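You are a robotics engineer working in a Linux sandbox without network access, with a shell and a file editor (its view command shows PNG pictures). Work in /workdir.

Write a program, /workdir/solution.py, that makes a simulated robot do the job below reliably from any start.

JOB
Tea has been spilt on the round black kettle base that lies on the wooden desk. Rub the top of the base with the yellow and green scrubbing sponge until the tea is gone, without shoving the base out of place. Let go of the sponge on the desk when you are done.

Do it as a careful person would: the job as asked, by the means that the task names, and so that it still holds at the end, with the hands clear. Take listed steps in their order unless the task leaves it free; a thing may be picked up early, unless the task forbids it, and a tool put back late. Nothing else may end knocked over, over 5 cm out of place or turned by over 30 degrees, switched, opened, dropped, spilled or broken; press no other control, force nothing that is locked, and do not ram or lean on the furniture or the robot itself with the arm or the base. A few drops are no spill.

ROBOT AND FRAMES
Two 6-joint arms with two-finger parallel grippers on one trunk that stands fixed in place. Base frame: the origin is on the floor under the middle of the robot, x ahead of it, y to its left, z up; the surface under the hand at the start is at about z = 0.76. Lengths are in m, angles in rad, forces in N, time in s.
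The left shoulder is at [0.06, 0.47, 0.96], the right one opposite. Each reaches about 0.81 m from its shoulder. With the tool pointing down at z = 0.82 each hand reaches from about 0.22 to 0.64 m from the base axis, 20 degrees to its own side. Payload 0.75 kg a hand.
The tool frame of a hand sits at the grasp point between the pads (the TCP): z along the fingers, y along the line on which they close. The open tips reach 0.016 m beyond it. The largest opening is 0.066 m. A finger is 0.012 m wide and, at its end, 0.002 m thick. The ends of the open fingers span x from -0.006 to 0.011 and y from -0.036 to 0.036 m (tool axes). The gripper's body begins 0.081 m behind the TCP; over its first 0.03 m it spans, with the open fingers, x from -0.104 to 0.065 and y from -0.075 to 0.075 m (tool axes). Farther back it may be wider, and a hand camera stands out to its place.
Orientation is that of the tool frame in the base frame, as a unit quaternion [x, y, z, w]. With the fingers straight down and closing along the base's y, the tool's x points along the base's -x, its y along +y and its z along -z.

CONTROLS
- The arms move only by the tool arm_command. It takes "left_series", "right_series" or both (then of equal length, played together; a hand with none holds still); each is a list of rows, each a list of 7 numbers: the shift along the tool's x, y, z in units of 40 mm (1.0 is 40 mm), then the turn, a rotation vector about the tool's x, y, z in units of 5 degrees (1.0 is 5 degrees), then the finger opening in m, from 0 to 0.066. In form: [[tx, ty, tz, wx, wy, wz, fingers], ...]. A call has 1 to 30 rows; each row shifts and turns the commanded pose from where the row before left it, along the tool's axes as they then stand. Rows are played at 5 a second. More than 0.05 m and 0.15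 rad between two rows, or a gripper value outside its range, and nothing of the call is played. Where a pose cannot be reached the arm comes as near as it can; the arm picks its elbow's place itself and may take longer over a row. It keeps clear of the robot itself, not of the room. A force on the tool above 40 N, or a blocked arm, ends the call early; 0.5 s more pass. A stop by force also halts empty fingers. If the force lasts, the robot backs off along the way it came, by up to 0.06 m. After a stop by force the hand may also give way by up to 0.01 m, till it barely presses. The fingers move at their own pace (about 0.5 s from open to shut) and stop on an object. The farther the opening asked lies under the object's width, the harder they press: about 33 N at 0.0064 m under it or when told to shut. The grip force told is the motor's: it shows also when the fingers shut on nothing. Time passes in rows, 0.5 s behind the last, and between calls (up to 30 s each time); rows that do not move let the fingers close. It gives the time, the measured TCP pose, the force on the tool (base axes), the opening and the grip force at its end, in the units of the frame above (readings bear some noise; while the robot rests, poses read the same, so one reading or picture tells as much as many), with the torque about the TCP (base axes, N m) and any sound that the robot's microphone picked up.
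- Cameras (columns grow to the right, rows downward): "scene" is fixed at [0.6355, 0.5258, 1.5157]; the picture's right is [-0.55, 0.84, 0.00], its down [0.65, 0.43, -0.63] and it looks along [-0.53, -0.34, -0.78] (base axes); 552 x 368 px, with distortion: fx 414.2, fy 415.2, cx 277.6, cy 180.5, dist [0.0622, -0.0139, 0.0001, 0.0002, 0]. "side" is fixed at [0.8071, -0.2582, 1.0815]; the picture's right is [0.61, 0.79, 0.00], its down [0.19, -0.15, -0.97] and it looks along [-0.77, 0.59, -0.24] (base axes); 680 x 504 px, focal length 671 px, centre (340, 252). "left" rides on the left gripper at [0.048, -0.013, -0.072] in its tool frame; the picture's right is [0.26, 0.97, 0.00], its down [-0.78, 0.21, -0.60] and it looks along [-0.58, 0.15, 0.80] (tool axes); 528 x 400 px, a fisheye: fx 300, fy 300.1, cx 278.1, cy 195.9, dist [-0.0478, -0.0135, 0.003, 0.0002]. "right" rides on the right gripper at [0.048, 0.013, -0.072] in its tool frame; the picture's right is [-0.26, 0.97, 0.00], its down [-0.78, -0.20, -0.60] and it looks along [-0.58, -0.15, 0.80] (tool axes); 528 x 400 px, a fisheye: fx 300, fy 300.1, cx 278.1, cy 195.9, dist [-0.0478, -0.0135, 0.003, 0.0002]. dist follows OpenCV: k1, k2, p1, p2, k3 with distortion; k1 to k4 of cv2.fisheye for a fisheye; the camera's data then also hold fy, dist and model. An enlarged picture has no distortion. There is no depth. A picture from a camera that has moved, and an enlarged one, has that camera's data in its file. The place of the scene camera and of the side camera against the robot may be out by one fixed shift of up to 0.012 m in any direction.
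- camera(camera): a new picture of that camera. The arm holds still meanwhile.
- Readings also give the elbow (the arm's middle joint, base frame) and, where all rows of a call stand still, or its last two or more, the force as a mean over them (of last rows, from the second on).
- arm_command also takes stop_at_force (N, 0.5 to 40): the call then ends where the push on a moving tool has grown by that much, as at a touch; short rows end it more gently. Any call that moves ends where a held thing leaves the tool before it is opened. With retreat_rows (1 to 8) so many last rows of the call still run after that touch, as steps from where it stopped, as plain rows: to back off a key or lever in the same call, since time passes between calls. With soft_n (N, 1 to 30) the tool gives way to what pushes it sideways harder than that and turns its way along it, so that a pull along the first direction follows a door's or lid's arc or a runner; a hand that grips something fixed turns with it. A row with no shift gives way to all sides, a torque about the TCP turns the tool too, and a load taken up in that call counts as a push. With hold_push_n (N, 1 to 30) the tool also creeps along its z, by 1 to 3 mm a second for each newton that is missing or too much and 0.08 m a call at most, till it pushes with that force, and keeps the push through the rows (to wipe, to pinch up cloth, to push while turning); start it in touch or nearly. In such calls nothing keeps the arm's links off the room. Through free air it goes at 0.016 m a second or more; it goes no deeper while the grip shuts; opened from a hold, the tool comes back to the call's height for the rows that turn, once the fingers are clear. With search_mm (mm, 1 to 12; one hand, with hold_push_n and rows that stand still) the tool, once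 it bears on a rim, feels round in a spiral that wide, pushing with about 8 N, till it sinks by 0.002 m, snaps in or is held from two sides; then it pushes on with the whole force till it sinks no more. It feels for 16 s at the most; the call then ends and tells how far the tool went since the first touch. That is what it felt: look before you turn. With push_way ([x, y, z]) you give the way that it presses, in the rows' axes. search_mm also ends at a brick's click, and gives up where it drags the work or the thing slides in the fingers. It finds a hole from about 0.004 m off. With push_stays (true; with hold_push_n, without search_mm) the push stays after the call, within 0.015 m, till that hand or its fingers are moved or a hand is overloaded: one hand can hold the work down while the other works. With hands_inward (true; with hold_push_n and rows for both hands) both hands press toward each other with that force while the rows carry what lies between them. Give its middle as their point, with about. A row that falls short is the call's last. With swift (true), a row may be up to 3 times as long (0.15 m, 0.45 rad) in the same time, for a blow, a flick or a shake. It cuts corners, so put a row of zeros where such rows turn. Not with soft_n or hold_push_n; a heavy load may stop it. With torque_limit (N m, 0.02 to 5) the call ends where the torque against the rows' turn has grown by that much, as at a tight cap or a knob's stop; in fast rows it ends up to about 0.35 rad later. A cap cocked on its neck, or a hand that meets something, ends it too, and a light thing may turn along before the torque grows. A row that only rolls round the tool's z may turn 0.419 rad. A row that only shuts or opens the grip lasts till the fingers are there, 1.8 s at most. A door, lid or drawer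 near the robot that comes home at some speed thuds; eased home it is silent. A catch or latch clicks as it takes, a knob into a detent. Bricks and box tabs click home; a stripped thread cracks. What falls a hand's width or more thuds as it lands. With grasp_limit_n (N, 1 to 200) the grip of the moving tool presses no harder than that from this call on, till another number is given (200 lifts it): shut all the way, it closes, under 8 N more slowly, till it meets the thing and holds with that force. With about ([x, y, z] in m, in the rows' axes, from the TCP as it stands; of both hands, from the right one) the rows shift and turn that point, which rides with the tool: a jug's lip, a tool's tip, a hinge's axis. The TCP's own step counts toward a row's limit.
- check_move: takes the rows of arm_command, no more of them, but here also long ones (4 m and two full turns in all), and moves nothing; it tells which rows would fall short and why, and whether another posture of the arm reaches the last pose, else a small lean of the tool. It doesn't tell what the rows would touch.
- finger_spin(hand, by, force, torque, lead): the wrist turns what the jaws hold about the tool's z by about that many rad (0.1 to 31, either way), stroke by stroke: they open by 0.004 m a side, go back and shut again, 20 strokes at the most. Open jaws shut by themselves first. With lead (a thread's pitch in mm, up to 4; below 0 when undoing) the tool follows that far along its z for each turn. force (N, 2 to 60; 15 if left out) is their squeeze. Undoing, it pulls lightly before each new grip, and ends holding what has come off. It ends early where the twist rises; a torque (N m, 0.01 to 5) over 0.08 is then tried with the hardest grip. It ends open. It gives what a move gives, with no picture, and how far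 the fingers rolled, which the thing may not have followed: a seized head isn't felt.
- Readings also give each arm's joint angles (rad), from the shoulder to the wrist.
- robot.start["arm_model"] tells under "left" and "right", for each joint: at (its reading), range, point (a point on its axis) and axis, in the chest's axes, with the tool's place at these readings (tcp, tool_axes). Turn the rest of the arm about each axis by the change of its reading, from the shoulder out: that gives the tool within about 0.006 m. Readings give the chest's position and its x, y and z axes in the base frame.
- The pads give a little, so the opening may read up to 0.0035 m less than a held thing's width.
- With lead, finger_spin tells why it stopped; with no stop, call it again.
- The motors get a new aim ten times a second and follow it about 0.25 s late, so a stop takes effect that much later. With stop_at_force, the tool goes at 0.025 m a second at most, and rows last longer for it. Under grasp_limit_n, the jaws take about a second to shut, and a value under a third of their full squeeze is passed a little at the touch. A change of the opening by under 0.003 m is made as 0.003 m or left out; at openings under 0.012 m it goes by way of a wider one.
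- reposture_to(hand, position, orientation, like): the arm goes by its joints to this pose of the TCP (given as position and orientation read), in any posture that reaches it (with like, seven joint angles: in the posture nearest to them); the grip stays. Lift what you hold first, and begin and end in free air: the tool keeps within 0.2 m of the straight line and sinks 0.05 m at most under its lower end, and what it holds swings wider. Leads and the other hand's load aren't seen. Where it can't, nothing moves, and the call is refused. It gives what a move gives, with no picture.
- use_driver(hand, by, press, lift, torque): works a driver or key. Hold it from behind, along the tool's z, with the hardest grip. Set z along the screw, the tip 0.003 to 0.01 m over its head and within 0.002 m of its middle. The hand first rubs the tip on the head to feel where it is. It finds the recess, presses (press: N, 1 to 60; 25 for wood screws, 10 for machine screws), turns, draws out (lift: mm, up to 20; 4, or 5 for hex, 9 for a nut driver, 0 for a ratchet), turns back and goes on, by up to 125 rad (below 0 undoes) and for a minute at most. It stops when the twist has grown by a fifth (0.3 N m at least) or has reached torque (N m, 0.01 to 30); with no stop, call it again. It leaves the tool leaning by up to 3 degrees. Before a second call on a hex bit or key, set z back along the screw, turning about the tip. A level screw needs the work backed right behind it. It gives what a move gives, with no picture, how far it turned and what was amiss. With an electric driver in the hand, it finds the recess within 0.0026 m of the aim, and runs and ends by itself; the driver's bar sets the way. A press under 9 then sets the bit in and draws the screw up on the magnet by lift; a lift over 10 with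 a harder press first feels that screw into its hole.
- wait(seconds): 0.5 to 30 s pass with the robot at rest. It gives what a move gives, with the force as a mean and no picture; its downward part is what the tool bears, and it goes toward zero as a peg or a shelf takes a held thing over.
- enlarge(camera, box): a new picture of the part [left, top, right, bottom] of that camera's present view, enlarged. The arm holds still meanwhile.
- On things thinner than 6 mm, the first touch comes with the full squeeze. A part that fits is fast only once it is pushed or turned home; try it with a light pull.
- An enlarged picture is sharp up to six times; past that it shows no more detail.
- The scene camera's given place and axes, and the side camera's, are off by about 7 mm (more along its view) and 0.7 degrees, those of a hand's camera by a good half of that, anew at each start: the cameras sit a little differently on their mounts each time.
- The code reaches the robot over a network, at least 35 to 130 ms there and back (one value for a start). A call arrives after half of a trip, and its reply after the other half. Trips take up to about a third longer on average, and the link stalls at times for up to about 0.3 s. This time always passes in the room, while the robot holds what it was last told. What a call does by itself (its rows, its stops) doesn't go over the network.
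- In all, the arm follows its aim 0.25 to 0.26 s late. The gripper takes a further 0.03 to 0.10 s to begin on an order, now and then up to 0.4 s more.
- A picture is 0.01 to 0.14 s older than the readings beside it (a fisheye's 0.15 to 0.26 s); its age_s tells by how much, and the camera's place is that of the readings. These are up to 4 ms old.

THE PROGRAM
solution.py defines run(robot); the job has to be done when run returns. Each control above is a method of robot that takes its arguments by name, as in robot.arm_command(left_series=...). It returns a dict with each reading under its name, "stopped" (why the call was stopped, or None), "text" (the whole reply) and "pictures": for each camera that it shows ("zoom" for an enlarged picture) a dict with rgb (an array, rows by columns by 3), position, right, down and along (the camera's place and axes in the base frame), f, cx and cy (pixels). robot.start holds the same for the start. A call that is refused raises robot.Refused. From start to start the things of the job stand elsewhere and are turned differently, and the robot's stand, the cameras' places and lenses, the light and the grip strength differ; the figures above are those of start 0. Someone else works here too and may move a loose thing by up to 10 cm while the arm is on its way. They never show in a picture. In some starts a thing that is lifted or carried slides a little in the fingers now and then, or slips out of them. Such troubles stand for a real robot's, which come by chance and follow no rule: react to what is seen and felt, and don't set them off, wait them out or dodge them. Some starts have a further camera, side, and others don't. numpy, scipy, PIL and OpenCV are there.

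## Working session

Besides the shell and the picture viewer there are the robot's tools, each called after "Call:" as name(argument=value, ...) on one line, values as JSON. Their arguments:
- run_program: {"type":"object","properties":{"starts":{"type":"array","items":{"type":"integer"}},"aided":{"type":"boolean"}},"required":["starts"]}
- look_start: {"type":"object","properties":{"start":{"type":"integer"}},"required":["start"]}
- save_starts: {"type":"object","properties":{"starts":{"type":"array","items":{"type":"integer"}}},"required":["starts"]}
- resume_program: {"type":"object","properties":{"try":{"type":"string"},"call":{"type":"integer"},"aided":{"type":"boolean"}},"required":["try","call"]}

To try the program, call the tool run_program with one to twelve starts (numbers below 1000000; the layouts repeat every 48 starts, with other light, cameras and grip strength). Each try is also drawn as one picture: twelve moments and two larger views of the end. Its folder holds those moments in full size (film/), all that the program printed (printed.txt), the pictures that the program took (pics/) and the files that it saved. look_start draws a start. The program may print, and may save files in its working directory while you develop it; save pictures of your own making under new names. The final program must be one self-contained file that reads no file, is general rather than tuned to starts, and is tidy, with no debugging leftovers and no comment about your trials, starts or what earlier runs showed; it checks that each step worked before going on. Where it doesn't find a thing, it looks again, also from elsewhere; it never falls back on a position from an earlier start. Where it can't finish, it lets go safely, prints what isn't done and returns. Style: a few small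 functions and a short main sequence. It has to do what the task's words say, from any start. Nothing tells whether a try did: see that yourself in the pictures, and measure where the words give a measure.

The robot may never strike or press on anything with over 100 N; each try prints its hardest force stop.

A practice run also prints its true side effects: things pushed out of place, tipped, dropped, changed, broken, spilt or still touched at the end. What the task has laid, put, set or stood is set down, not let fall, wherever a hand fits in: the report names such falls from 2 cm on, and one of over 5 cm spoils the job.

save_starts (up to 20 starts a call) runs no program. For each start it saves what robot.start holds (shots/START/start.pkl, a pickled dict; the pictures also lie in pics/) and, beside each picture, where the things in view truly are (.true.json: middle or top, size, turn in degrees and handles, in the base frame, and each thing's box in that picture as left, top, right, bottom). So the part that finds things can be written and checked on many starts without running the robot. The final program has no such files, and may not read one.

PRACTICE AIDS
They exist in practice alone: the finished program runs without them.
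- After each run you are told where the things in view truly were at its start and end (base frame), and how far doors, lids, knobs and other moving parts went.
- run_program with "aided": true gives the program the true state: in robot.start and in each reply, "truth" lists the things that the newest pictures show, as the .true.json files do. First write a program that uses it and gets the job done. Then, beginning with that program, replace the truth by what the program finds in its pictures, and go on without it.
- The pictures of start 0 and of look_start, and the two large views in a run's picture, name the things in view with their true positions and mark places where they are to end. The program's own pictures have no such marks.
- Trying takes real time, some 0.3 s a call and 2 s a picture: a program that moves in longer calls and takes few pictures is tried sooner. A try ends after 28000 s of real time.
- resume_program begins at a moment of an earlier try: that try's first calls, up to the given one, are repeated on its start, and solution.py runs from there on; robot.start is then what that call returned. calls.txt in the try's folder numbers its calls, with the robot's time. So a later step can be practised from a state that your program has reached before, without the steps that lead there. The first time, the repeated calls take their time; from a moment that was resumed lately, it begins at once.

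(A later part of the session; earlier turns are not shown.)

```bash
cd /workdir && sed -n 1,330p solution.py
```

```text
"""Rub the spilt tea off the kettle base with the sponge, then leave the sponge on the desk."""
from collections import namedtuple
from itertools import product

import cv2
import numpy as np
from scipy.ndimage import map_coordinates
from scipy.optimize import least_squares
from scipy.spatial.transform import Rotation

UP = np.array([0.0, 0.0, 1.0])
DESK_Z = 0.76
SPONGE = np.array([0.093, 0.063, 0.030])     # length and width of the green face, and its height
SPONGE_CORNER = 0.007
BASE_RADIUS, BASE_HEIGHT = 0.0895, 0.023
DISH_RADIUS, RIM_HEIGHT = 0.0755, 0.006      # the flat top of the base lies inside a low rim

OPEN = 0.066
TIP = np.array([0.004, 0.0, 0.016])          # midway between the fingertips, tool axes
# Outlines of the two open fingertips as the left hand's camera sees them, in the plane of the tips.
TIP_OUTLINES = np.array([[[0.0049, -0.0449], [0.009, -0.0325], [-0.0003, -0.032], [-0.0092, -0.0351]],
                         [[0.0052, 0.0504], [0.009, 0.0339], [-0.0008, 0.0338], [-0.0112, 0.0396]]])
JOINTS = [0, 1, 3, 4, 5, 6]                  # the six readings that belong to moving joints
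PLAY = np.array([0.003, 0.020, 0.010, 0.004, 0.005, 0.003])   # how far each joint trails its command

WRIST, REACH, TWIST = 0.2, 0.597, 2.7        # wrist behind the TCP, its greatest reach, the hand's greatest twist
PITCHES = (0.0, 0.15, 0.3, 0.45, 0.6)        # pitching the fingers outwards adds to the reach
STEEP = 0.4                                  # with a greater pitch, a sponge between the fingers blocks the camera
STAND = np.array([0.215, 0.66])              # low fingertips stay out of this box round the robot's own stand
TRAVEL_Z = 0.93                              # an empty hand travels at least this high

# The sponge is held near one end. Its free end then yields like a brush and cannot drag the light base along.
SQUEEZE = 0.046                              # opening that holds the sponge
EDGE = np.array([0.044, 0.0, 0.032])         # the lower edge of the free end, from the middle of the top face
ROLL = 0.21                                  # the hand rolls this far to bring one finger down first
YIELD = 10.0                                 # rad that the hand turns with the sponge for each m that it pushes it
CARRY = 0.05                                 # the sponge is carried this high over the desk
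PINCH = 0.02                                 # opening at which both fingertips fit well onto its top
SLIDE = 0.045                                # the open fingers slide this far to come off its end
PRESS = 0.010                                # its edge is aimed this far under the surface that it rubs
ROUNDS = 8

CELL = 0.005                                 # maps of the desk are drawn on this grid
GRID = np.stack(np.meshgrid(np.arange(-0.5, 0.9, CELL), np.arange(-1.1, 1.1, CELL), indexing="ij"), -1)


# What a near picture tells: the middle of a thing's top, and how the hand truly leans from its reading.
Sponge = namedtuple("Sponge", "middle yaw lean")
Base = namedtuple("Base", "middle lean")
# Where the sponge first lay, and a map of the bare wood.
Desk = namedtuple("Desk", "home bare")
# Where the fingertips sit on the sponge: along it from its middle, under its top, and the fingers' pitch.
Grip = namedtuple("Grip", "along depth pitch", defaults=(0.026, 0.021, 0.0))


class Trouble(Exception):
    """A step did not work."""


# ---------------------------------------------------------------- geometry

def turn(vector):
    return Rotation.from_rotvec(vector).as_matrix()


def turn_vector(matrix):
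    return Rotation.from_matrix(matrix).as_rotvec()


def heading(angle):
    return np.array([np.cos(angle), np.sin(angle), 0.0])


def bearing(vector):
    return np.arctan2(vector[..., 1], vector[..., 0])


def nearest(angle, to, period=2 * np.pi):
    return to + (angle - to + period / 2) % period - period / 2


def apart(first, second):
    return np.linalg.norm(first[..., :2] - second[..., :2], axis=-1)


def at_height(points, z):
    return np.concatenate([points[..., :2], np.full(points.shape[:-1] + (1,), z)], -1)


def fingers_down(yaw, pitch=0.0):
    """Tool axes with the hand camera looking towards yaw and the fingers pitched that way from straight down."""
    return np.column_stack([-heading(yaw), heading(yaw + np.pi / 2), -UP]) @ turn([0, -pitch, 0])


def level(lean):
    """The turn from the hand's axes as read to its true axes."""
    return turn([*lean, 0.0])


def line(start, end, step, angle=0.09):
    """Evenly spaced poses from start (left out) to end."""
    shift, twist = end[0] - start[0], turn_vector(start[1].T @ end[1])
    count = int(np.ceil(max(np.linalg.norm(shift) / step, np.linalg.norm(twist) / angle, 1)))
    return [(start[0] + shift * k / count, start[1] @ turn(twist * k / count)) for k in range(1, count + 1)]


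# ---------------------------------------------------------------- pictures

class View:
    """A picture with its camera. A hand's camera also knows the point that the hand's lean turns about."""

    def __init__(self, picture):
        image = cv2.GaussianBlur(picture["rgb"].astype(np.float32), (0, 0), 0.7)
        self.image = image * np.clip(225 / (np.percentile(image[..., 0], 97) + 1), 1, 4).astype(np.float32)
        self.position = self.pivot = np.array(picture["position"], float)
        axes = np.array([picture["right"], picture["down"], picture["along"]], float).T
        self.axes = Rotation.from_matrix(axes).as_matrix()
        self.focal = np.array([picture["f"], picture.get("fy", picture["f"])])
        self.centre = np.array([picture["cx"], picture["cy"]])
        fisheye, dist = picture.get("model") == "fisheye", np.array(picture.get("dist", np.zeros(5)), float)
        self.angles = np.linspace(0, 1.35 if fisheye else 0.9, 400)
        plain = self.angles if fisheye else np.tan(self.angles)
        terms = dist[:4] if fisheye else dist[[0, 1, 4]]
        self.radii = plain * (1 + sum(k * plain ** (2 * i + 2) for i, k in enumerate(terms)))
        red, green, blue = self.image.transpose(2, 0, 1)
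        self.greenness = np.log((green + 10) / (np.maximum(red, blue) + 10))
        self.warmth = np.minimum(red - blue, 8 * (red - green)) + 3 * np.maximum(red - 205, 0)
        self.yellowness = np.where(green < 225, np.log((green + 10) / (blue + 10)), np.nan)
        self.brightness = self.image.max(2)

    def pixels(self, points):
        local = (points - self.position) @ self.axes
        off_axis = np.linalg.norm(local[..., :2], axis=-1) + 1e-12
        radius = np.interp(np.arctan2(off_axis, local[..., 2]), self.angles, self.radii, right=9.0)
        return local[..., :2] * (radius / off_axis)[..., None] * self.focal + self.centre

    def rays(self, pixels):
        flat = (pixels - self.centre) / self.focal
        radius = np.linalg.norm(flat, axis=-1) + 1e-12
        angle = np.interp(radius, self.radii, self.angles)
        local = np.concatenate([flat * (np.sin(angle) / radius)[..., None], np.cos(angle)[..., None]], -1)
        return local @ self.axes.T

    def on_plane(self, rays, z, lean=(0.0, 0.0)):
        """Where rays meet a level plane, given the hand's true lean."""
        origin, rays = self.pivot + level(lean) @ (self.position - self.pivot), rays @ level(lean).T
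        return origin + rays * ((z - origin[2]) / np.minimum(rays[..., 2], -0.02))[..., None]

    def inside(self, pixels, margin=2):
        """Which pixels lie within the picture and short of a fisheye's black corners."""
        within = np.all((pixels >= margin) & (pixels < np.array(self.image.shape[1::-1]) - margin - 1), axis=-1)
        return within & (apart(pixels, self.centre) < 1.03 * self.focal[0] - margin)

    def read(self, channel, points):
        """A channel's values at points of the room; NaN where the picture does not show them."""
        pixels = self.pixels(points)
        return np.where(self.inside(pixels), sample(channel, pixels), np.nan)


def sample(image, pixels):
    return map_coordinates(image, [pixels[..., 1], pixels[..., 0]], order=1, mode="nearest")


def green_outlines(view):
    contours, _ = cv2.findContours((view.greenness > 0.09).astype(np.uint8), cv2.RETR_EXTERNAL, cv2.CHAIN_APPROX_NONE)
    return [contour[:, 0] for contour in contours if cv2.contourArea(contour) > 80]


def footprint(view, outline, z):
    """The rectangle round an outline on a level plane: its middle, its length and width, and its yaw."""
    points = view.on_plane(view.rays(outline.astype(float)), z)
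    middle, size, angle = cv2.minAreaRect((points[:, :2] * 1000).astype(np.float32))
    yaw = np.radians(angle + 90 * (size[1] > size[0]))
    return at_height(np.array(middle) / 1000, z), np.sort(size)[::-1] / 1000, yaw


def sponge_sightings(view):
    """Green patches that could be the sponge's top: (likeness, middle, yaw)."""
    for outline in green_outlines(view):
        middle, size, yaw = footprint(view, outline, DESK_Z + SPONGE[2])
        flat = view.on_plane(view.rays(outline.astype(float)), middle[2])[:, :2].astype(np.float32)
        fill = cv2.contourArea(flat) / (np.prod(size) + 1e-12)
        likeness = np.exp(-np.sum(np.log(size / SPONGE[:2] + 1e-9) ** 2) / 0.2 - max(0.88 - fill, 0) ** 2 / 0.03)
        if likeness > 0.1:
            yield likeness, middle, yaw


def spot_sponge(views):
    """Roughly where the sponge lies, from the sighting that the views agree on best; None if there is none."""
    seen = [one for view in views for one in sponge_sightings(view)]
    support = [one[0] + sum(other[0] for other in seen if apart(one[1], other[1]) < 0.06) for one in seen]
    return Sponge(*seen[np.argmax(support)][1:3], np.zeros(2)) if max(support, default=0) > 0.7 else None


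def spot_upright(view, near):
    """A sponge that stands on its long side: the middle of its green upper edge and the yaw to its yellow side."""
    for outline in green_outlines(view):
        middle, size, yaw = footprint(view, outline, DESK_Z + SPONGE[1])
        if apart(middle, near) < 0.12 and abs(size[0] - SPONGE[0]) < 0.025 and size[1] < 0.45 * size[0]:
            sides = yaw + np.array([np.pi, -np.pi]) / 2
            beside = [middle + heading(side) * (size[1] / 2 + 0.01) + np.outer(np.arange(-3, 4) * 0.01, heading(yaw))
                      for side in sides]
            colour = [np.nan_to_num(view.read(view.greenness, row), nan=-1).sum() for row in beside]
            return middle, sides[np.argmax(colour)]
    return None


def base_likeness(view):
    """For each cell of the grid, the share of a base's outline that shows round it as grey against wood."""
    warmth = np.stack([view.read(view.warmth, at_height(GRID, z)) for z in (DESK_Z, DESK_Z + BASE_HEIGHT)])
    grey, wood = np.all(warmth < 45, axis=0), np.any(warmth > 50, axis=0)

    def shifted(mask, radius, angle):
        return np.roll(mask, -np.round(heading(angle)[:2] * radius / CELL).astype(int), (0, 1))

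    angles = np.linspace(0, 2 * np.pi, 40, endpoint=False)
    edge = np.mean([shifted(grey, 0.85 * BASE_RADIUS, a) & shifted(wood, 1.15 * BASE_RADIUS, a) for a in angles], 0)
    holes = np.mean([shifted(wood, 0.55 * BASE_RADIUS, a) for a in angles], 0)
    return np.maximum(edge - 2 * holes - 0.3, 0).astype(np.float32) / 0.7


def spot_base(views, wrong):
    """The rough middle of the base's top, away from places that proved wrong; None if no view shows it."""
    votes = sum(cv2.GaussianBlur(cv2.dilate(base_likeness(view) ** 2, np.ones((7, 7))), (0, 0), 2) for view in views)
    for place in wrong:
        votes[apart(GRID, place) < 0.06] = 0
    best = np.unravel_index(votes.argmax(), votes.shape)
    return at_height(GRID[best], DESK_Z + BASE_HEIGHT) if votes[best] > 0.1 else None


def dark_spots(brightness):
    """By how much each point of a smooth surface is darker than those on either side of it, whichever way."""
    shade, ways = cv2.GaussianBlur(np.log(brightness + 10), (0, 0), 2.0), np.array([[7, 0], [0, 7], [5, 5], [5, -5]])
    return np.min([np.roll(shade, way, (0, 1)) + np.roll(shade, -way, (0, 1)) for way in ways], axis=0) / 2 - shade


def bare_desk(views):
    """For each cell of the grid, how surely the desk round it is bare wood, from -1 to 1."""
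    bare = np.zeros(GRID.shape[:2], bool)
    for view in views:
        red, green, blue = (view.read(view.image[..., i], at_height(GRID, DESK_Z)) for i in range(3))
        steep = apart(GRID, view.position) < 2 * (view.position[2] - DESK_Z)
        bare |= steep & (red - blue > 85) & (green > 0.55 * red) & (green < red) & (green > blue)
    return cv2.GaussianBlur(bare * 2.0 - 1, (0, 0), 0.03 / CELL)


def camera_shift(side, view, axes, brightest):
    """How far a hand's camera sits from its given place (tool axes), from where it sees the open fingertips."""
    image = np.log(brightest + 10.0)
    steps = np.arange(-32.0, 33.0)
    shifts = np.stack(np.meshgrid(steps, steps), -1).reshape(-1, 1, 2)
    tips, seen = [], []
    for outline in TIP_OUTLINES * [1, 1 if side == "left" else -1]:
        points = view.pivot + at_height(outline, TIP[2]) @ axes.T
        corners = view.pixels(points)
        along = np.repeat(np.diff(corners, axis=0), 10, axis=0)
        edge = np.repeat(corners[:-1], 10, axis=0) + along * np.tile(np.linspace(0.08, 0.92, 10), 3)[:, None]
        outward = along[:, ::-1] * [1, -1] / np.linalg.norm(along, axis=1)[:, None]
        outward *= 1.5 * np.sign(np.sum((edge - corners.mean(0)) * outward))
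        contrast = sample(image, edge + shifts + outward) - sample(image, edge + shifts - outward)
        score = (np.clip(contrast, -0.3, 0.7) + 0.1 * contrast).mean(1)
        tips.append(points[1:3].mean(0))
        seen.append(view.pixels(tips[-1]) + shifts[score.argmax(), 0])
    return least_squares(lambda shift: (view.pixels(np.array(tips) - axes @ shift) - seen).ravel(),
                         np.zeros(3), x_scale=0.001).x


def fit_edge(misfit, start, expected, spread):
    """Find the values that bring an edge's misfit (pixels) down, heedless of outliers and near what is expected."""
    def residuals(x):
        off = misfit(x)
        return np.r_[off / np.sqrt(1 + np.abs(off)) * 20 / np.sqrt(len(off)), (x - expected) / spread]

    return least_squares(residuals, start, x_scale=np.minimum(spread, 0.05))


def fit_sponge(view, outline):
    """Fit the sponge's top face to an outline in a near view: (sponge, mean misfit in pixels)."""
    rays = view.rays(outline.astype(float))

    def misfit(x):
        points = (view.on_plane(rays, x[2], x[4:]) - x[:3]) @ turn(UP * x[3])
        beyond = np.abs(points[:, :2]) - SPONGE[:2] / 2 + SPONGE_CORNER
        distance = np.linalg.norm(np.maximum(beyond, 0), axis=1) + np.minimum(beyond.max(1), 0) - SPONGE_CORNER
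        return distance * view.focal[0] / np.linalg.norm(view.position - x[:3])

    middle, _, yaw = footprint(view, outline, DESK_Z + SPONGE[2])
    starts = [np.r_[middle, yaw + quarter, 0, 0] for quarter in (0, np.pi / 2)]
    spread = np.array([0.05, 0.05, 0.006, 1.0, 0.06, 0.06])
    x = min((fit_edge(misfit, start, start, spread) for start in starts), key=lambda fit: fit.cost).x
    return Sponge(x[:3], x[3], x[4:]), np.mean(np.abs(misfit(x)))


def wood_edges(view):
    """Rays to where wood borders on something grey, and rays a little farther along that border."""
    wood = cv2.GaussianBlur((view.warmth > 50).astype(np.float32), (0, 0), 2)
    rows, columns = np.nonzero(cv2.Canny((wood * 255).astype(np.uint8), 60, 120))
    slope = np.stack(np.gradient(wood)[::-1], -1)[rows, columns]
    pixels, inward = np.stack([columns, rows], -1), -slope / (np.linalg.norm(slope, axis=1)[:, None] + 1e-9)
    steps = np.arange(-3.25, 5.3, 0.5)
    drop = np.maximum(-np.diff(sample(view.image[..., 0], pixels[:, None] + steps[:, None] * inward[:, None])), 0) ** 4
    pixels = pixels + inward * (drop @ (steps[1:] - 0.25) / (drop.sum(1) + 1e-9))[:, None]
    keep = view.inside(pixels, 5) & (sample(view.greenness, pixels + 4 * inward) < 0.15) & (drop.max(1) > 4 ** 4)
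    along = inward[:, ::-1] * [1, -1]
    return view.rays(pixels[keep]), view.rays((pixels + along)[keep])


def fit_base(view, guess, within):
    """Fit the base's outer edge near a guess; None unless a good part of the circle shows."""
    rays, beside = wood_edges(view)
    points = view.on_plane(rays, guess.middle[2], guess.lean)
    inward = np.cross(view.on_plane(beside, guess.middle[2], guess.lean) - points, UP)
    inward /= np.linalg.norm(inward, axis=1)[:, None]
    votes = points + BASE_RADIUS * inward
    keep = (apart(votes, guess.middle) < within) & (np.sum((view.position - points) * inward, 1) > 0)
    if keep.sum() < 40:
        return None
    rays, inward, votes = rays[keep], inward[keep], votes[keep]
    sectors = np.eye(36)[np.floor(bearing(inward) * 18 / np.pi).astype(int) % 36]
    coverage = np.minimum((apart(votes[:, None], votes) < 0.015) @ sectors, 5).sum(1)
    x = np.r_[votes[coverage.argmax()], guess.lean]

    def misfit(x):
        off = apart(view.on_plane(rays[chosen], x[2], x[3:]), x) - BASE_RADIUS
        return off * view.focal[0] / np.linalg.norm(view.position - x[:3])

    expected, spread = x, np.array([0.05, 0.05, 0.005, 0.02, 0.02])
    for slack in (0.015, 0.006, 0.003):
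        outward = view.on_plane(rays, x[2], x[3:]) - x[:3]
        radius = np.linalg.norm(outward, axis=1)
```

Call:
run_program(starts=[96032,102321,108610,114899,121188,127477,133766,140055,146344,152633,158922,165212])

```text
start 96032: the program ran to its end; ended at 176 s after 127 calls; force stops 0; side effects: none; picture: runs/046_start96032/film.png
truly, at the start (base frame, m): sponge middle [0.31, -0.121, 0.776]; soldering station power switch middle [0.56, -0.154, 0.819], turned to -12.0 degrees (shut -12.0, open 12.0); kettle base middle [0.39, 0.12, 0.771], turned -90.0 degrees; solder reel middle [0.512, -0.21, 0.796], turned -90.0 degrees; soldering station heat dial middle [0.556, -0.116, 0.788], turned to 0.0 degrees (shut 0.0, open 180.0); iron cord middle [0.554, 0.127, 0.795]; driver board middle [0.505, -0.31, 0.764], turned -82.0 degrees; soldering station middle [0.623, -0.11, 0.805], turned -90.0 degrees; plywood tag middle [0.595, -0.32, 0.762], turned -96.0 degrees; parts bag middle [0.585, 0.29, 0.77], turned -75.0 degrees; gooseneck holder middle [0.443, 0.389, 0.801], turned -90.0 degrees; lithium cell middle [0.498, -0.431, 0.769], turned -85.0 degrees; soldering iron middle [0.541, 0.463, 0.869], turned -6.0 degrees; cordless drill trigger middle [0.69, 0.357, 0.935], slid to -0.0 (shut 0.0, open 0.008)
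truly, at the end (base frame, m): sponge middle [0.322, -0.035, 0.776]; gooseneck holder middle [0.443, 0.389, 0.801], turned -90.0 degrees; soldering iron middle [0.541, 0.463, 0.869], turned -6.0 degrees; needle-nose pliers middle [0.406, 0.498, 0.765], turned -140.0 degrees; flux brush middle [0.465, -0.51, 0.769], turned -90.0 degrees; usb stick middle [0.484, 0.449, 0.764], turned 110.0 degrees; lithium cell middle [0.498, -0.431, 0.769], turned -85.0 degrees; test cradle clamp middle [0.55, -0.543, 0.847], turned to 105.0 degrees (shut 0.0, open 105.0); driver board middle [0.505, -0.31, 0.764], turned -82.0 degrees; iron stand middle [0.553, 0.518, 0.826], turned -90.0 degrees; small measuring cup middle [0.575, 0.415, 0.785], turned -90.0 degrees; lithium cell middle [0.56, -0.441, 0.769], turned -85.0 degrees; drill chuck middle [0.69, 0.427, 0.982], turned to -0.0 degrees (shut 0.0, open 360.0); grey tool tub middle [0.662, 0.575, 0.988], turned -90.0 degrees; kettle base middle [0.39, 0.12, 0.771], turned -90.0 degrees; solder reel middle [0.512, -0.21, 0.796], turned -90.0 degrees
truly, parts that move: soldering station power switch turns from -12 (shut) to 12 (open) degrees: -12 at the start, -12 to -12 on the way, -12 at the end; soldering station heat dial turns from 0 (shut) to 180 (open) degrees: 0 at the start, 0 to 0 on the way, 0 at the end; cordless drill trigger slides from 0 (shut) to 8 (open) mm: -0 at the start, -0 to -0 on the way, -0 at the end; test cradle clamp turns from 0 (shut) to 105 (open) degrees: 105 at the start, 105 to 105 on the way, 105 at the end; drill chuck turns from 0 (shut) to 360 (open) degrees: -0 at the start, -0 to -0 on the way, -0 at the end
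The tea is gone and the sponge lies on the desk.

start 102321: the program ran to its end; ended at 184 s after 128 calls; force stops 0; side effects: none; picture: runs/046_start102321/film.png
truly, at the start (base frame, m): sponge middle [0.454, -0.169, 0.776]; kettle base middle [0.44, 0.17, 0.771], turned -90.0 degrees; solder reel middle [0.562, -0.16, 0.796], turned -90.0 degrees; soldering station power switch middle [0.61, -0.104, 0.819], turned to -12.0 degrees (shut -12.0, open 12.0); iron cord middle [0.604, 0.178, 0.795]; soldering station heat dial middle [0.606, -0.066, 0.788], turned to 0.0 degrees (shut 0.0, open 180.0); driver board middle [0.555, -0.26, 0.764], turned -82.0 degrees; soldering station middle [0.673, -0.06, 0.805], turned -90.0 degrees; gooseneck holder middle [0.493, 0.439, 0.801], turned -90.0 degrees; lithium cell middle [0.548, -0.381, 0.769], turned -85.0 degrees; parts bag middle [0.635, 0.34, 0.77], turned -75.0 degrees; soldering iron middle [0.591, 0.513, 0.869], turned -6.0 degrees
truly, at the end (base frame, m): sponge middle [0.396, 0.005, 0.776]; gooseneck holder middle [0.493, 0.439, 0.801], turned -90.0 degrees; needle-nose pliers middle [0.456, 0.548, 0.765], turned -140.0 degrees; soldering iron middle [0.591, 0.513, 0.869], turned -6.0 degrees; flux brush middle [0.515, -0.46, 0.769], turned -90.0 degrees; test cradle clamp middle [0.6, -0.493, 0.847], turned to 105.0 degrees (shut 0.0, open 105.0); usb stick middle [0.534, 0.499, 0.764], turned 110.0 degrees; lithium cell middle [0.548, -0.381, 0.769], turned -85.0 degrees; screwdriver middle [0.666, 0.556, 1.055], turned -90.0 degrees; kettle base middle [0.44, 0.17, 0.771], turned -90.0 degrees; needle-nose pliers middle [0.657, 0.635, 1.026], turned -88.0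 degrees; driver board middle [0.555, -0.26, 0.764], turned -82.0 degrees; lithium cell middle [0.611, -0.391, 0.769], turned -85.0 degrees; iron stand middle [0.603, 0.568, 0.826], turned -90.0 degrees
truly, parts that move: soldering station power switch turns from -12 (shut) to 12 (open) degrees: -12 at the start, -12 to -12 on the way, -12 at the end; soldering station heat dial turns from 0 (shut) to 180 (open) degrees: 0 at the start, 0 to 0 on the way, 0 at the end; test cradle clamp turns from 0 (shut) to 105 (open) degrees: 105 at the start, 105 to 105 on the way, 105 at the end; cordless drill trigger slides from 0 (shut) to 8 (open) mm: -0 at the start, -0 to -0 on the way, -0 at the end
The tea is gone and the sponge lies on the desk.

start 108610: the program ran to its end; ended at 178 s after 126 calls; force stops 0; side effects: none; picture: runs/046_start108610/film.png
truly, at the start (base frame, m): sponge middle [0.404, -0.084, 0.776]; soldering station power switch middle [0.56, -0.154, 0.819], turned to -12.0 degrees (shut -12.0, open 12.0); soldering station heat dial middle [0.556, -0.116, 0.788], turned to 0.0 degrees (shut 0.0, open 180.0); solder reel middle [0.512, -0.21, 0.796], turned -90.0 degrees; kettle base middle [0.39, 0.12, 0.771], turned -90.0 degrees; soldering station middle [0.623, -0.11, 0.805], turned -90.0 degrees; driver board middle [0.505, -0.31, 0.764], turned -82.0 degrees; iron cord middle [0.554, 0.128, 0.795]; gooseneck holder middle [0.443, 0.389, 0.801], turned -90.0 degrees; soldering iron middle [0.541, 0.463, 0.869], turned -6.0 degrees; plywood tag middle [0.595, -0.32, 0.762], turned -96.0 degrees; parts bag middle [0.585, 0.29, 0.77], turned -75.0 degrees; lithium cell middle [0.498, -0.431, 0.769],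 turned -85.0 degrees; screwdriver middle [0.616, 0.506, 1.055], turned -90.0 degrees; cordless drill trigger middle [0.69, 0.357, 0.935], slid to -0.0 (shut 0.0, open 0.008); usb stick middle [0.484, 0.449, 0.764], turned 110.0 degrees
truly, at the end (base frame, m): sponge middle [0.319, -0.035, 0.776]; gooseneck holder middle [0.443, 0.389, 0.801], turned -90.0 degrees; soldering iron middle [0.541, 0.463, 0.869], turned -6.0 degrees; needle-nose pliers middle [0.406, 0.498, 0.765], turned -140.0 degrees; flux brush middle [0.465, -0.51, 0.769], turned -90.0 degrees; usb stick middle [0.484, 0.449, 0.764], turned 110.0 degrees; lithium cell middle [0.498, -0.431, 0.769], turned -85.0 degrees; test cradle clamp middle [0.55, -0.543, 0.847], turned to 105.0 degrees (shut 0.0, open 105.0); driver board middle [0.505, -0.31, 0.764], turned -82.0 degrees; iron stand middle [0.553, 0.518, 0.826], turned -90.0 degrees; small measuring cup middle [0.575, 0.415, 0.785], turned -90.0 degrees; lithium cell middle [0.561, -0.441, 0.769], turned -85.0 degrees; grey tool tub middle [0.662, 0.575, 0.988], turned -90.0 degrees; solder reel middle [0.512, -0.21, 0.796], turned -90.0 degrees; kettle base middle [0.39, 0.12, 0.771], turned -90.0 degrees; small top drawer middle [0.653, 0.575, 0.903], slid to 0.0 (shut 0.0, open 0.085)
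truly, parts that move: soldering station power switch turns from -12 (shut) to 12 (open) degrees: -12 at the start, -12 to -12 on the way, -12 at the end; soldering station heat dial turns from 0 (shut) to 180 (open) degrees: 0 at the start, 0 to 0 on the way, 0 at the end; cordless drill trigger slides from 0 (shut) to 8 (open) mm: -0 at the start, -0 to -0 on the way, -0 at the end; test cradle clamp turns from 0 (shut) to 105 (open) degrees: 105 at the start, 105 to 105 on the way, 105 at the end; drill chuck turns from 0 (shut) to 360 (open) degrees: -0 at the start, -0 to -0 on the way, -0 at the end; small top drawer slides from 0 (shut) to 85 (open) mm: 0 at the start, 0 to 0 on the way, 0 at the end
The tea is gone and the sponge lies on the desk.

start 114899: the program ran to its end; ended at 171 s after 129 calls; force stops 0; side effects: none; picture: runs/046_start114899/film.png
truly, at the start (base frame, m): sponge middle [0.333, -0.102, 0.776]; solder reel middle [0.562, -0.26, 0.796], turned -90.0 degrees; soldering station power switch middle [0.61, -0.204, 0.819], turned to -12.0 degrees (shut -12.0, open 12.0); kettle base middle [0.44, 0.07, 0.771], turned -90.0 degrees; soldering station heat dial middle [0.606, -0.166, 0.788], turned to 0.0 degrees (shut 0.0, open 180.0); driver board middle [0.555, -0.36, 0.764], turned -82.0 degrees; soldering station middle [0.673, -0.16, 0.805], turned -90.0 degrees; gooseneck holder middle [0.493, 0.339, 0.801], turned -90.0 degrees; iron cord middle [0.604, 0.077, 0.795]; lithium cell middle [0.548, -0.481, 0.769], turned -85.0 degrees; plywood tag middle [0.645, -0.37, 0.762], turned -96.0 degrees; soldering iron middle [0.591, 0.413, 0.869], turned -6.0 degrees; parts bag middle [0.635, 0.24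, 0.77], turned -75.0 degrees; lithium cell middle [0.61, -0.491, 0.769], turned -85.0 degrees; flux brush middle [0.515, -0.56, 0.769], turned -90.0 degrees; usb stick middle [0.534, 0.399, 0.764], turned 110.0 degrees
truly, at the end (base frame, m): sponge middle [0.305, -0.042, 0.776]; needle-nose pliers middle [0.456, 0.448, 0.765], turned -140.0 degrees; gooseneck holder middle [0.493, 0.339, 0.801], turned -90.0 degrees; soldering iron middle [0.591, 0.413, 0.869], turned -6.0 degrees; usb stick middle [0.534, 0.399, 0.764], turned 110.0 degrees; flux brush middle [0.515, -0.56, 0.769], turned -90.0 degrees; lithium cell middle [0.548, -0.481, 0.769], turned -85.0 degrees; driver board middle [0.555, -0.36, 0.764], turned -82.0 degrees; test cradle clamp middle [0.6, -0.593, 0.847], turned to 105.0 degrees (shut 0.0, open 105.0); iron stand middle [0.603, 0.468, 0.826], turned -90.0 degrees; solder reel middle [0.562, -0.26, 0.796], turned -90.0 degrees; lithium cell middle [0.61, -0.491, 0.769], turned -85.0 degrees; small measuring cup middle [0.625, 0.365, 0.785], turned -90.0 degrees
truly, parts that move: soldering station power switch turns from -12 (shut) to 12 (open) degrees: -12 at the start, -12 to -12 on the way, -12 at the end; soldering station heat dial turns from 0 (shut) to 180 (open) degrees: 0 at the start, 0 to 0 on the way, 0 at the end; test cradle clamp turns from 0 (shut) to 105 (open) degrees: 105 at the start, 105 to 105 on the way, 105 at the end; cordless drill trigger slides from 0 (shut) to 8 (open) mm: -0 at the start, -0 to -0 on the way, -0 at the end
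The tea is gone and the sponge lies on the desk.

start 121188: the program ran to its end; ended at 180 s after 129 calls; force stops 0; side effects: none; picture: runs/046_start121188/film.png
truly, at the start (base frame, m): sponge middle [0.39, -0.176, 0.776]; solder reel middle [0.562, -0.21, 0.796], turned -90.0 degrees; soldering station power switch middle [0.61, -0.154, 0.819], turned to -12.0 degrees (shut -12.0, open 12.0); driver board middle [0.555, -0.31, 0.764], turned -82.0 degrees; kettle base middle [0.44, 0.12, 0.771], turned -90.0 degrees; soldering station heat dial middle [0.606, -0.116, 0.788], turned to 0.0 degrees (shut 0.0, open 180.0); lithium cell middle [0.548, -0.431, 0.769], turned -85.0 degrees; soldering station middle [0.673, -0.11, 0.805], turned -90.0 degrees; plywood tag middle [0.645, -0.32, 0.762], turned -96.0 degrees; flux brush middle [0.515, -0.51, 0.769], turned -90.0 degrees; lithium cell middle [0.61, -0.441, 0.769], turned -85.0 degrees; iron cord middle [0.604, 0.127, 0.795]; test cradle clamp middle [0.6, -0.543, 0.847], turned to 105.0 degrees (shut 0.0, open 105.0)
truly, at the end (base frame, m): sponge middle [0.345, -0.031, 0.776]; gooseneck holder middle [0.493, 0.389, 0.801], turned -90.0 degrees; needle-nose pliers middle [0.456, 0.498, 0.765], turned -140.0 degrees; soldering iron middle [0.591, 0.463, 0.869], turned -6.0 degrees; flux brush middle [0.515, -0.51, 0.769], turned -90.0 degrees; usb stick middle [0.534, 0.449, 0.764], turned 110.0 degrees; lithium cell middle [0.548, -0.431, 0.769], turned -85.0 degrees; test cradle clamp middle [0.6, -0.543, 0.847], turned to 105.0 degrees (shut 0.0, open 105.0); driver board middle [0.555, -0.31, 0.764], turned -82.0 degrees; iron stand middle [0.603, 0.518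, 0.826], turned -90.0 degrees; small measuring cup middle [0.625, 0.415, 0.785], turned -90.0 degrees; lithium cell middle [0.61, -0.441, 0.769], turned -85.0 degrees; screwdriver middle [0.714, 0.513, 1.036], turned -90.0 degrees; kettle base middle [0.44, 0.12, 0.771], turned -90.0 degrees; screwdriver middle [0.712, 0.543, 1.034], turned -90.0 degrees
truly, parts that move: soldering station power switch turns from -12 (shut) to 12 (open) degrees: -12 at the start, -12 to -12 on the way, -12 at the end; soldering station heat dial turns from 0 (shut) to 180 (open) degrees: 0 at the start, 0 to 0 on the way, 0 at the end; test cradle clamp turns from 0 (shut) to 105 (open) degrees: 105 at the start, 105 to 105 on the way, 105 at the end; cordless drill trigger slides from 0 (shut) to 8 (open) mm: -0 at the start, -0 to -0 on the way, -0 at the end
The tea is gone and the sponge lies on the desk.

start 127477: the program ran to its end; ended at 183 s after 127 calls; force stops 0; side effects: none; picture: runs/046_start127477/film.png
truly, at the start (base frame, m): sponge middle [0.385, -0.185, 0.776]; kettle base middle [0.44, 0.07, 0.771], turned -90.0 degrees; solder reel middle [0.562, -0.26, 0.796], turned -90.0 degrees; soldering station power switch middle [0.61, -0.204, 0.819], turned to -12.0 degrees (shut -12.0, open 12.0); soldering station heat dial middle [0.606, -0.166, 0.788], turned to 0.0 degrees (shut 0.0, open 180.0); driver board middle [0.555, -0.36, 0.764], turned -82.0 degrees; iron cord middle [0.604, 0.077, 0.795]; soldering station middle [0.673, -0.16, 0.805], turned -90.0 degrees; gooseneck holder middle [0.493, 0.339, 0.801], turned -90.0 degrees; lithium cell middle [0.548, -0.481, 0.769], turned -85.0 degrees; plywood tag middle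 [0.645, -0.37, 0.762], turned -96.0 degrees; soldering iron middle [0.591, 0.413, 0.869], turned -6.0 degrees; parts bag middle [0.635, 0.24, 0.77], turned -75.0 degrees; flux brush middle [0.515, -0.56, 0.769], turned -90.0 degrees; lithium cell middle [0.61, -0.491, 0.769], turned -85.0 degrees
truly, at the end (base frame, m): sponge middle [0.318, -0.038, 0.776]; needle-nose pliers middle [0.456, 0.448, 0.765], turned -140.0 degrees; gooseneck holder middle [0.493, 0.339, 0.801], turned -90.0 degrees; soldering iron middle [0.591, 0.413, 0.869], turned -6.0 degrees; usb stick middle [0.534, 0.399, 0.764], turned 110.0 degrees; flux brush middle [0.515, -0.56, 0.769], turned -90.0 degrees; lithium cell middle [0.548, -0.481, 0.769], turned -85.0 degrees; driver board middle [0.555, -0.36, 0.764], turned -82.0 degrees; test cradle clamp middle [0.6, -0.593, 0.847], turned to 105.0 degrees (shut 0.0, open 105.0); iron stand middle [0.603, 0.468, 0.826], turned -90.0 degrees; solder reel middle [0.562, -0.26, 0.796], turned -90.0 degrees; screwdriver middle [0.714, 0.463, 1.036], turned -90.0 degrees; lithium cell middle [0.61, -0.491, 0.769], turned -85.0 degrees; small measuring cup middle [0.625, 0.365, 0.785], turned -90.0 degrees
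truly, parts that move: soldering station power switch turns from -12 (shut) to 12 (open) degrees: -12 at the start, -12 to -12 on the way, -12 at the end; soldering station heat dial turns from 0 (shut) to 180 (open) degrees: 0 at the start, 0 to 0 on the way, 0 at the end; test cradle clamp turns from 0 (shut) to 105 (open) degrees: 105 at the start, 105 to 105 on the way, 105 at the end; cordless drill trigger slides from 0 (shut) to 8 (open) mm: -0 at the start, -0 to -0 on the way, -0 at the end; drill chuck turns from 0 (shut) to 360 (open) degrees: -0 at the start, -0 to -0 on the way, -0 at the end
The tea is gone and the sponge lies on the desk.

start 133766: the program ran to its end; ended at 164 s after 128 calls; force stops 0; side effects: none; picture: runs/046_start133766/film.png
truly, at the start (base frame, m): sponge middle [0.393, -0.132, 0.776]; kettle base middle [0.39, 0.07, 0.771], turned -90.0 degrees; iron cord middle [0.554, 0.077, 0.795]; gooseneck holder middle [0.443, 0.339, 0.801], turned -90.0 degrees; parts bag middle [0.585, 0.24, 0.77], turned -75.0 degrees; soldering iron middle [0.541, 0.413, 0.869], turned -6.0 degrees; cordless drill trigger middle [0.69, 0.307, 0.935], slid to -0.0 (shut 0.0, open 0.008); usb stick middle [0.484, 0.399, 0.764], turned 110.0 degrees; cordless drill middle [0.69, 0.284, 0.885], turned 180.0 degrees; small measuring cup middle [0.575, 0.365, 0.785], turned -90.0 degrees; soldering station power switch middle [0.56, -0.204, 0.819], turned to -12.0 degrees (shut -12.0, open 12.0); solder reel middle [0.512, -0.26, 0.796], turned -90.0 degrees; soldering station heat dial middle [0.556, -0.166, 0.788], turned to 0.0 degrees (shut 0.0, open 180.0); drill chuck middle [0.69, 0.377, 0.982], turned to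 -0.0 degrees (shut 0.0, open 360.0); needle-nose pliers middle [0.406, 0.448, 0.765], turned -140.0 degrees; screwdriver middle [0.617, 0.456, 1.055], turned -90.0 degrees
truly, at the end (base frame, m): sponge middle [0.262, -0.029, 0.776]; soldering iron middle [0.541, 0.413, 0.869], turned -6.0 degrees; needle-nose pliers middle [0.406, 0.448, 0.765], turned -140.0 degrees; gooseneck holder middle [0.443, 0.339, 0.801], turned -90.0 degrees; screwdriver middle [0.617, 0.456, 1.055], turned -90.0 degrees; needle-nose pliers middle [0.608, 0.535, 1.026], turned -88.0 degrees; paint marker middle [0.616, 0.496, 1.021], turned -90.0 degrees; usb stick middle [0.484, 0.399, 0.764], turned 110.0 degrees; flux brush middle [0.465, -0.56, 0.769], turned -90.0 degrees; lithium cell middle [0.498, -0.481, 0.769], turned -85.0 degrees; driver board middle [0.505, -0.36, 0.764], turned -82.0 degrees; needle-nose pliers middle [0.618, 0.585, 1.025], turned -90.0 degrees; test cradle clamp middle [0.55, -0.593, 0.847], turned to 105.0 degrees (shut 0.0, open 105.0); screwdriver middle [0.664, 0.463, 1.036], turned -90.0 degrees; iron stand middle [0.553, 0.468, 0.826], turned -90.0 degrees; screwdriver middle [0.662, 0.493, 1.034], turned -90.0 degrees
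truly, parts that move: cordless drill trigger slides from 0 (shut) to 8 (open) mm: -0 at the start, -0 to -0 on the way, -0 at the end; soldering station power switch turns from -12 (shut) to 12 (open) degrees: -12 at the start, -12 to -12 on the way, -12 at the end; soldering station heat dial turns from 0 (shut) to 180 (open) degrees: 0 at the start, 0 to 0 on the way, 0 at the end; drill chuck turns from 0 (shut) to 360 (open) degrees: -0 at the start, -0 to -0 on the way, -0 at the end; test cradle clamp turns from 0 (shut) to 105 (open) degrees: 105 at the start, 105 to 105 on the way, 105 at the end
The tea is gone and the sponge lies on the desk.

start 140055: the program ran to its end; ended at 175 s after 128 calls; force stops 0; side effects: none; picture: runs/046_start140055/film.png
truly, at the start (base frame, m): sponge middle [0.378, -0.147, 0.776]; kettle base middle [0.49, 0.12, 0.771], turned -90.0 degrees; solder reel middle [0.612, -0.21, 0.796], turned -90.0 degrees; iron cord middle [0.654, 0.127, 0.795]; soldering station power switch middle [0.66, -0.154, 0.819], turned to -12.0 degrees (shut -12.0, open 12.0); soldering station heat dial middle [0.656, -0.116, 0.788], turned to 0.0 degrees (shut 0.0, open 180.0); driver board middle [0.605, -0.31, 0.764], turned -82.0 degrees; gooseneck holder middle [0.543, 0.389, 0.801], turned -90.0 degrees; soldering station middle [0.723, -0.11, 0.805], turned -90.0 degrees
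truly, at the end (base frame, m): sponge middle [0.372, 0.001, 0.776]; needle-nose pliers middle [0.506, 0.498, 0.765], turned -140.0 degrees; gooseneck holder middle [0.543, 0.389, 0.801], turned -90.0 degrees; soldering iron middle [0.641, 0.463, 0.869], turned -6.0 degrees; flux brush middle [0.565, -0.51, 0.769], turned -90.0 degrees; usb stick middle [0.584, 0.449, 0.764], turned 110.0 degrees; lithium cell middle [0.598, -0.431, 0.769], turned -85.0 degrees; test cradle clamp middle [0.65, -0.543, 0.847], turned to 105.0 degrees (shut 0.0, open 105.0); screwdriver middle [0.717, 0.506, 1.055], turned -90.0 degrees
truly, parts that move: soldering station power switch turns from -12 (shut) to 12 (open) degrees: -12 at the start, -12 to -12 on the way, -12 at the end; soldering station heat dial turns from 0 (shut) to 180 (open) degrees: 0 at the start, 0 to 0 on the way, 0 at the end; cordless drill trigger slides from 0 (shut) to 8 (open) mm: -0 at the start, -0 to -0 on the way, -0 at the end; drill chuck turns from 0 (shut) to 360 (open) degrees: -0 at the start, -0 to -0 on the way, -0 at the end; test cradle clamp turns from 0 (shut) to 105 (open) degrees: 105 at the start, 105 to 105 on the way, 105 at the end
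The tea is gone and the sponge lies on the desk.

start 146344: the program ran to its end; ended at 177 s after 130 calls; force stops 0; side effects: none; picture: runs/046_start146344/film.png
truly, at the start (base frame, m): sponge middle [0.347, -0.055, 0.776]; soldering iron middle [0.541, 0.463, 0.869], turned -6.0 degrees; gooseneck holder middle [0.443, 0.389, 0.801], turned -90.0 degrees; soldering station power switch middle [0.56, -0.154, 0.819], turned to -12.0 degrees (shut -12.0, open 12.0); kettle base middle [0.39, 0.12, 0.771], turned -90.0 degrees; solder reel middle [0.512, -0.21, 0.796], turned -90.0 degrees; soldering station heat dial middle [0.556, -0.116, 0.788], turned to 0.0 degrees (shut 0.0, open 180.0); iron cord middle [0.554, 0.128, 0.795]; parts bag middle [0.585, 0.29, 0.77], turned -75.0 degrees; cordless drill trigger middle [0.69, 0.357, 0.935], slid to -0.0 (shut 0.0, open 0.008); usb stick middle [0.484, 0.449, 0.764], turned 110.0 degrees; small measuring cup middle [0.575, 0.415, 0.785], turned -90.0 degrees; cordless drill middle [0.69, 0.334, 0.885], turned 180.0 degrees; drill chuck middle [0.69, 0.428, 0.982], turned to -0.0 degrees (shut 0.0, open 360.0); driver board middle [0.505, -0.31, 0.764], turned -82.0 degrees; soldering station middle [0.623, -0.11, 0.805], turned -90.0 degrees
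truly, at the end (base frame, m): sponge middle [0.272, -0.006, 0.776]; soldering iron middle [0.541, 0.463, 0.869], turned -6.0 degrees; gooseneck holder middle [0.443, 0.389, 0.801], turned -90.0 degrees; needle-nose pliers middle [0.406, 0.498, 0.765], turned -140.0 degrees; flux brush middle [0.465, -0.51, 0.769], turned -90.0 degrees; usb stick middle [0.484, 0.449, 0.764], turned 110.0 degrees; lithium cell middle [0.498, -0.431, 0.769], turned -85.0 degrees; test cradle clamp middle [0.55, -0.543, 0.847], turned to 105.0 degrees (shut 0.0, open 105.0); driver board middle [0.505, -0.31, 0.764], turned -82.0 degrees; lithium cell middle [0.561, -0.441, 0.769], turned -85.0 degrees; iron stand middle [0.553, 0.518, 0.826], turned -90.0 degrees; small measuring cup middle [0.575, 0.415, 0.785], turned -90.0 degrees; solder reel middle [0.512, -0.21, 0.796], turned -90.0 degrees; grey tool tub middle [0.662, 0.575, 0.988], turned -90.0 degrees; kettle base middle [0.39, 0.12, 0.771], turned -90.0 degrees; small top drawer middle [0.653, 0.575, 0.903], slid to 0.0 (shut 0.0, open 0.085)
truly, parts that move: soldering station power switch turns from -12 (shut) to 12 (open) degrees: -12 at the start, -12 to -12 on the way, -12 at the end; soldering station heat dial turns from 0 (shut) to 180 (open) degrees: 0 at the start, 0 to 0 on the way, 0 at the end; cordless drill trigger slides from 0 (shut) to 8 (open) mm: -0 at the start, -0 to -0 on the way, -0 at the end; drill chuck turns from 0 (shut) to 360 (open) degrees: -0 at the start, -0 to -0 on the way, -0 at the end; test cradle clamp turns from 0 (shut) to 105 (open) degrees: 105 at the start, 105 to 105 on the way, 105 at the end; small top drawer slides from 0 (shut) to 85 (open) mm: 0 at the start, 0 to 0 on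 the way, 0 at the end
The tea is gone and the sponge lies on the desk.

start 152633: the program ran to its end; ended at 179 s after 126 calls; force stops 0; side effects: none; picture: runs/046_start152633/film.png
truly, at the start (base frame, m): sponge middle [0.445, -0.165, 0.776]; kettle base middle [0.49, 0.22, 0.771], turned -90.0 degrees; iron cord middle [0.654, 0.227, 0.795]; soldering station heat dial middle [0.656, -0.016, 0.788], turned to 0.0 degrees (shut 0.0, open 180.0); soldering station power switch middle [0.66, -0.054, 0.819], turned to -12.0 degrees (shut -12.0, open 12.0)
truly, at the end (base frame, m): sponge middle [0.452, 0.054, 0.776]; gooseneck holder middle [0.543, 0.489, 0.801], turned -90.0 degrees; kettle base middle [0.49, 0.22, 0.771], turned -90.0 degrees; flux brush middle [0.565, -0.41, 0.769], turned -90.0 degrees; needle-nose pliers middle [0.506, 0.598, 0.765], turned -140.0 degrees; soldering iron middle [0.641, 0.563, 0.869], turned -6.0 degrees; test cradle clamp middle [0.65, -0.443, 0.847], turned to 105.0 degrees (shut 0.0, open 105.0); lithium cell middle [0.598, -0.331, 0.769], turned -85.0 degrees
truly, parts that move: soldering station heat dial turns from 0 (shut) to 180 (open) degrees: 0 at the start, 0 to 0 on the way, 0 at the end; soldering station power switch turns from -12 (shut) to 12 (open) degrees: -12 at the start, -12 to -12 on the way, -12 at the end; cordless drill trigger slides from 0 (shut) to 8 (open) mm: -0 at the start, -0 to -0 on the way, -0 at the end; test cradle clamp turns from 0 (shut) to 105 (open) degrees: 105 at the start, 105 to 105 on the way, 105 at the end; charger front sprung contact slides from 0 (shut) to 7 (open) mm: -0 at the start, -0 to -0 on the way, -0 at the end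; drill chuck turns from 0 (shut) to 360 (open) degrees: -0 at the start, -0 to -0 on the way, -0 at the end
The tea is gone and the sponge lies on the desk.

start 158922: the program ran to its end; ended at 240 s after 165 calls; force stops 0; side effects: none; picture: runs/046_start158922/film.png
truly, at the start (base frame, m): sponge middle [0.424, -0.052, 0.776]; kettle base middle [0.39, 0.12, 0.771], turned -90.0 degrees; soldering station power switch middle [0.56, -0.154, 0.819], turned to -12.0 degrees (shut -12.0, open 12.0); soldering station heat dial middle [0.556, -0.116, 0.788], turned to 0.0 degrees (shut 0.0, open 180.0); solder reel middle [0.512, -0.21, 0.796], turned -90.0 degrees; iron cord middle [0.554, 0.127, 0.795]; soldering station middle [0.623, -0.11, 0.805], turned -90.0 degrees; driver board middle [0.505, -0.31, 0.764], turned -82.0 degrees; gooseneck holder middle [0.443, 0.389, 0.801], turned -90.0 degrees; soldering iron middle [0.541, 0.463, 0.869], turned -6.0 degrees; parts bag middle [0.585, 0.29, 0.77], turned -75.0 degrees; plywood tag middle [0.595, -0.32, 0.762], turned -96.0 degrees; usb stick middle [0.484, 0.449, 0.764], turned 110.0 degrees; cordless drill trigger middle [0.69, 0.357, 0.935], slid to -0.0 (shut 0.0, open 0.008); lithium cell middle [0.498, -0.431, 0.769], turned -85.0 degrees; cordless drill middle [0.69, 0.334, 0.885], turned 180.0 degrees
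truly, at the end (base frame, m): sponge middle [0.327, -0.041, 0.776]; gooseneck holder middle [0.443, 0.389, 0.801], turned -90.0 degrees; soldering iron middle [0.541, 0.463, 0.869], turned -6.0 degrees; needle-nose pliers middle [0.406, 0.498, 0.765], turned -140.0 degrees; flux brush middle [0.465, -0.51, 0.769], turned -90.0 degrees; usb stick middle [0.484, 0.449, 0.764], turned 110.0 degrees; lithium cell middle [0.498, -0.431, 0.769], turned -85.0 degrees; test cradle clamp middle [0.55, -0.543, 0.847], turned to 105.0 degrees (shut 0.0, open 105.0); driver board middle [0.505, -0.31, 0.764], turned -82.0 degrees; iron stand middle [0.553, 0.518, 0.826], turned -90.0 degrees; small measuring cup middle [0.575, 0.415, 0.785], turned -90.0 degrees; lithium cell middle [0.56, -0.441, 0.769], turned -85.0 degrees; grey tool tub middle [0.662, 0.575, 0.988], turned -90.0 degrees; solder reel middle [0.512, -0.21, 0.796], turned -90.0 degrees; kettle base middle [0.39, 0.12, 0.771], turned -90.0 degrees; small top drawer middle [0.654, 0.575, 0.903], slid to 0.0 (shut 0.0, open 0.085)
truly, parts that move: soldering station power switch turns from -12 (shut) to 12 (open) degrees: -12 at the start, -12 to -12 on the way, -12 at the end; soldering station heat dial turns from 0 (shut) to 180 (open) degrees: 0 at the start, 0 to 0 on the way, 0 at the end; cordless drill trigger slides from 0 (shut) to 8 (open) mm: -0 at the start, -0 to -0 on the way, -0 at the end; test cradle clamp turns from 0 (shut) to 105 (open) degrees: 105 at the start, 105 to 105 on the way, 105 at the end; small top drawer slides from 0 (shut) to 85 (open) mm: 0 at the start, 0 to 0 on the way, 0 at the end
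The tea is gone and the sponge lies on the desk.

start 165212: the program ran to its end; ended at 173 s after 125 calls; force stops 0; side effects: none; picture: runs/046_start165212/film.png
truly, at the start (base frame, m): sponge middle [0.353, -0.077, 0.776]; kettle base middle [0.39, 0.17, 0.771], turned -90.0 degrees; solder reel middle [0.512, -0.16, 0.796], turned -90.0 degrees; iron cord middle [0.554, 0.177, 0.795]; soldering station power switch middle [0.56, -0.104, 0.819], turned to -12.0 degrees (shut -12.0, open 12.0); soldering station heat dial middle [0.556, -0.066, 0.788], turned to 0.0 degrees (shut 0.0, open 180.0); driver board middle [0.505, -0.26, 0.764], turned -82.0 degrees; gooseneck holder middle [0.443, 0.439, 0.801], turned -90.0 degrees; parts bag middle [0.585, 0.34, 0.77], turned -75.0 degrees; soldering iron middle [0.541, 0.513, 0.869], turned -6.0 degrees; soldering station middle [0.623, -0.06, 0.805], turned -90.0 degrees; plywood tag middle [0.595, -0.27, 0.762], turned -96.0 degrees; usb stick middle [0.484, 0.499, 0.764], turned 110.0 degrees; cordless drill trigger middle [0.69, 0.407, 0.935], slid to -0.0 (shut 0.0, open 0.008); small measuring cup middle [0.575, 0.465, 0.785], turned -90.0 degrees; cordless drill middle [0.69, 0.384, 0.885], turned 180.0 degrees
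truly, at the end (base frame, m): sponge middle [0.344, 0.01, 0.776]; gooseneck holder middle [0.443, 0.439, 0.801], turned -90.0 degrees; soldering iron middle [0.541, 0.513, 0.869], turned -6.0 degrees; needle-nose pliers middle [0.406, 0.548, 0.765], turned -140.0 degrees; flux brush middle [0.465, -0.46, 0.769], turned -90.0 degrees; test cradle clamp middle [0.55, -0.493, 0.847], turned to 105.0 degrees (shut 0.0, open 105.0); screwdriver middle [0.617, 0.556, 1.055], turned -90.0 degrees; lithium cell middle [0.498, -0.381, 0.769], turned -85.0 degrees; usb stick middle [0.484, 0.499, 0.764], turned 110.0 degrees; paint marker middle [0.616, 0.596, 1.021], turned -90.0 degrees; needle-nose pliers middle [0.608, 0.635, 1.026], turned -88.0 degrees; kettle base middle [0.39, 0.17, 0.771], turned -90.0 degrees; driver board middle [0.505, -0.26, 0.764], turned -82.0 degrees; lithium cell middle [0.56, -0.391, 0.769], turned -85.0 degrees; small measuring cup middle [0.575, 0.465, 0.785], turned -90.0 degrees; screwdriver middle [0.664, 0.563, 1.036], turned -90.0 degrees
truly, parts that move: soldering station power switch turns from -12 (shut) to 12 (open) degrees: -12 at the start, -12 to -12 on the way, -12 at the end; soldering station heat dial turns from 0 (shut) to 180 (open) degrees: 0 at the start, 0 to 0 on the way, 0 at the end; cordless drill trigger slides from 0 (shut) to 8 (open) mm: -0 at the start, -0 to -0 on the way, -0 at the end; test cradle clamp turns from 0 (shut) to 105 (open) degrees: 105 at the start, 105 to 105 on the way, 105 at the end; drill chuck turns from 0 (shut) to 360 (open) degrees: -0 at the start, -0 to -0 on the way, -0 at the end
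The tea is gone and the sponge lies on the desk.
```

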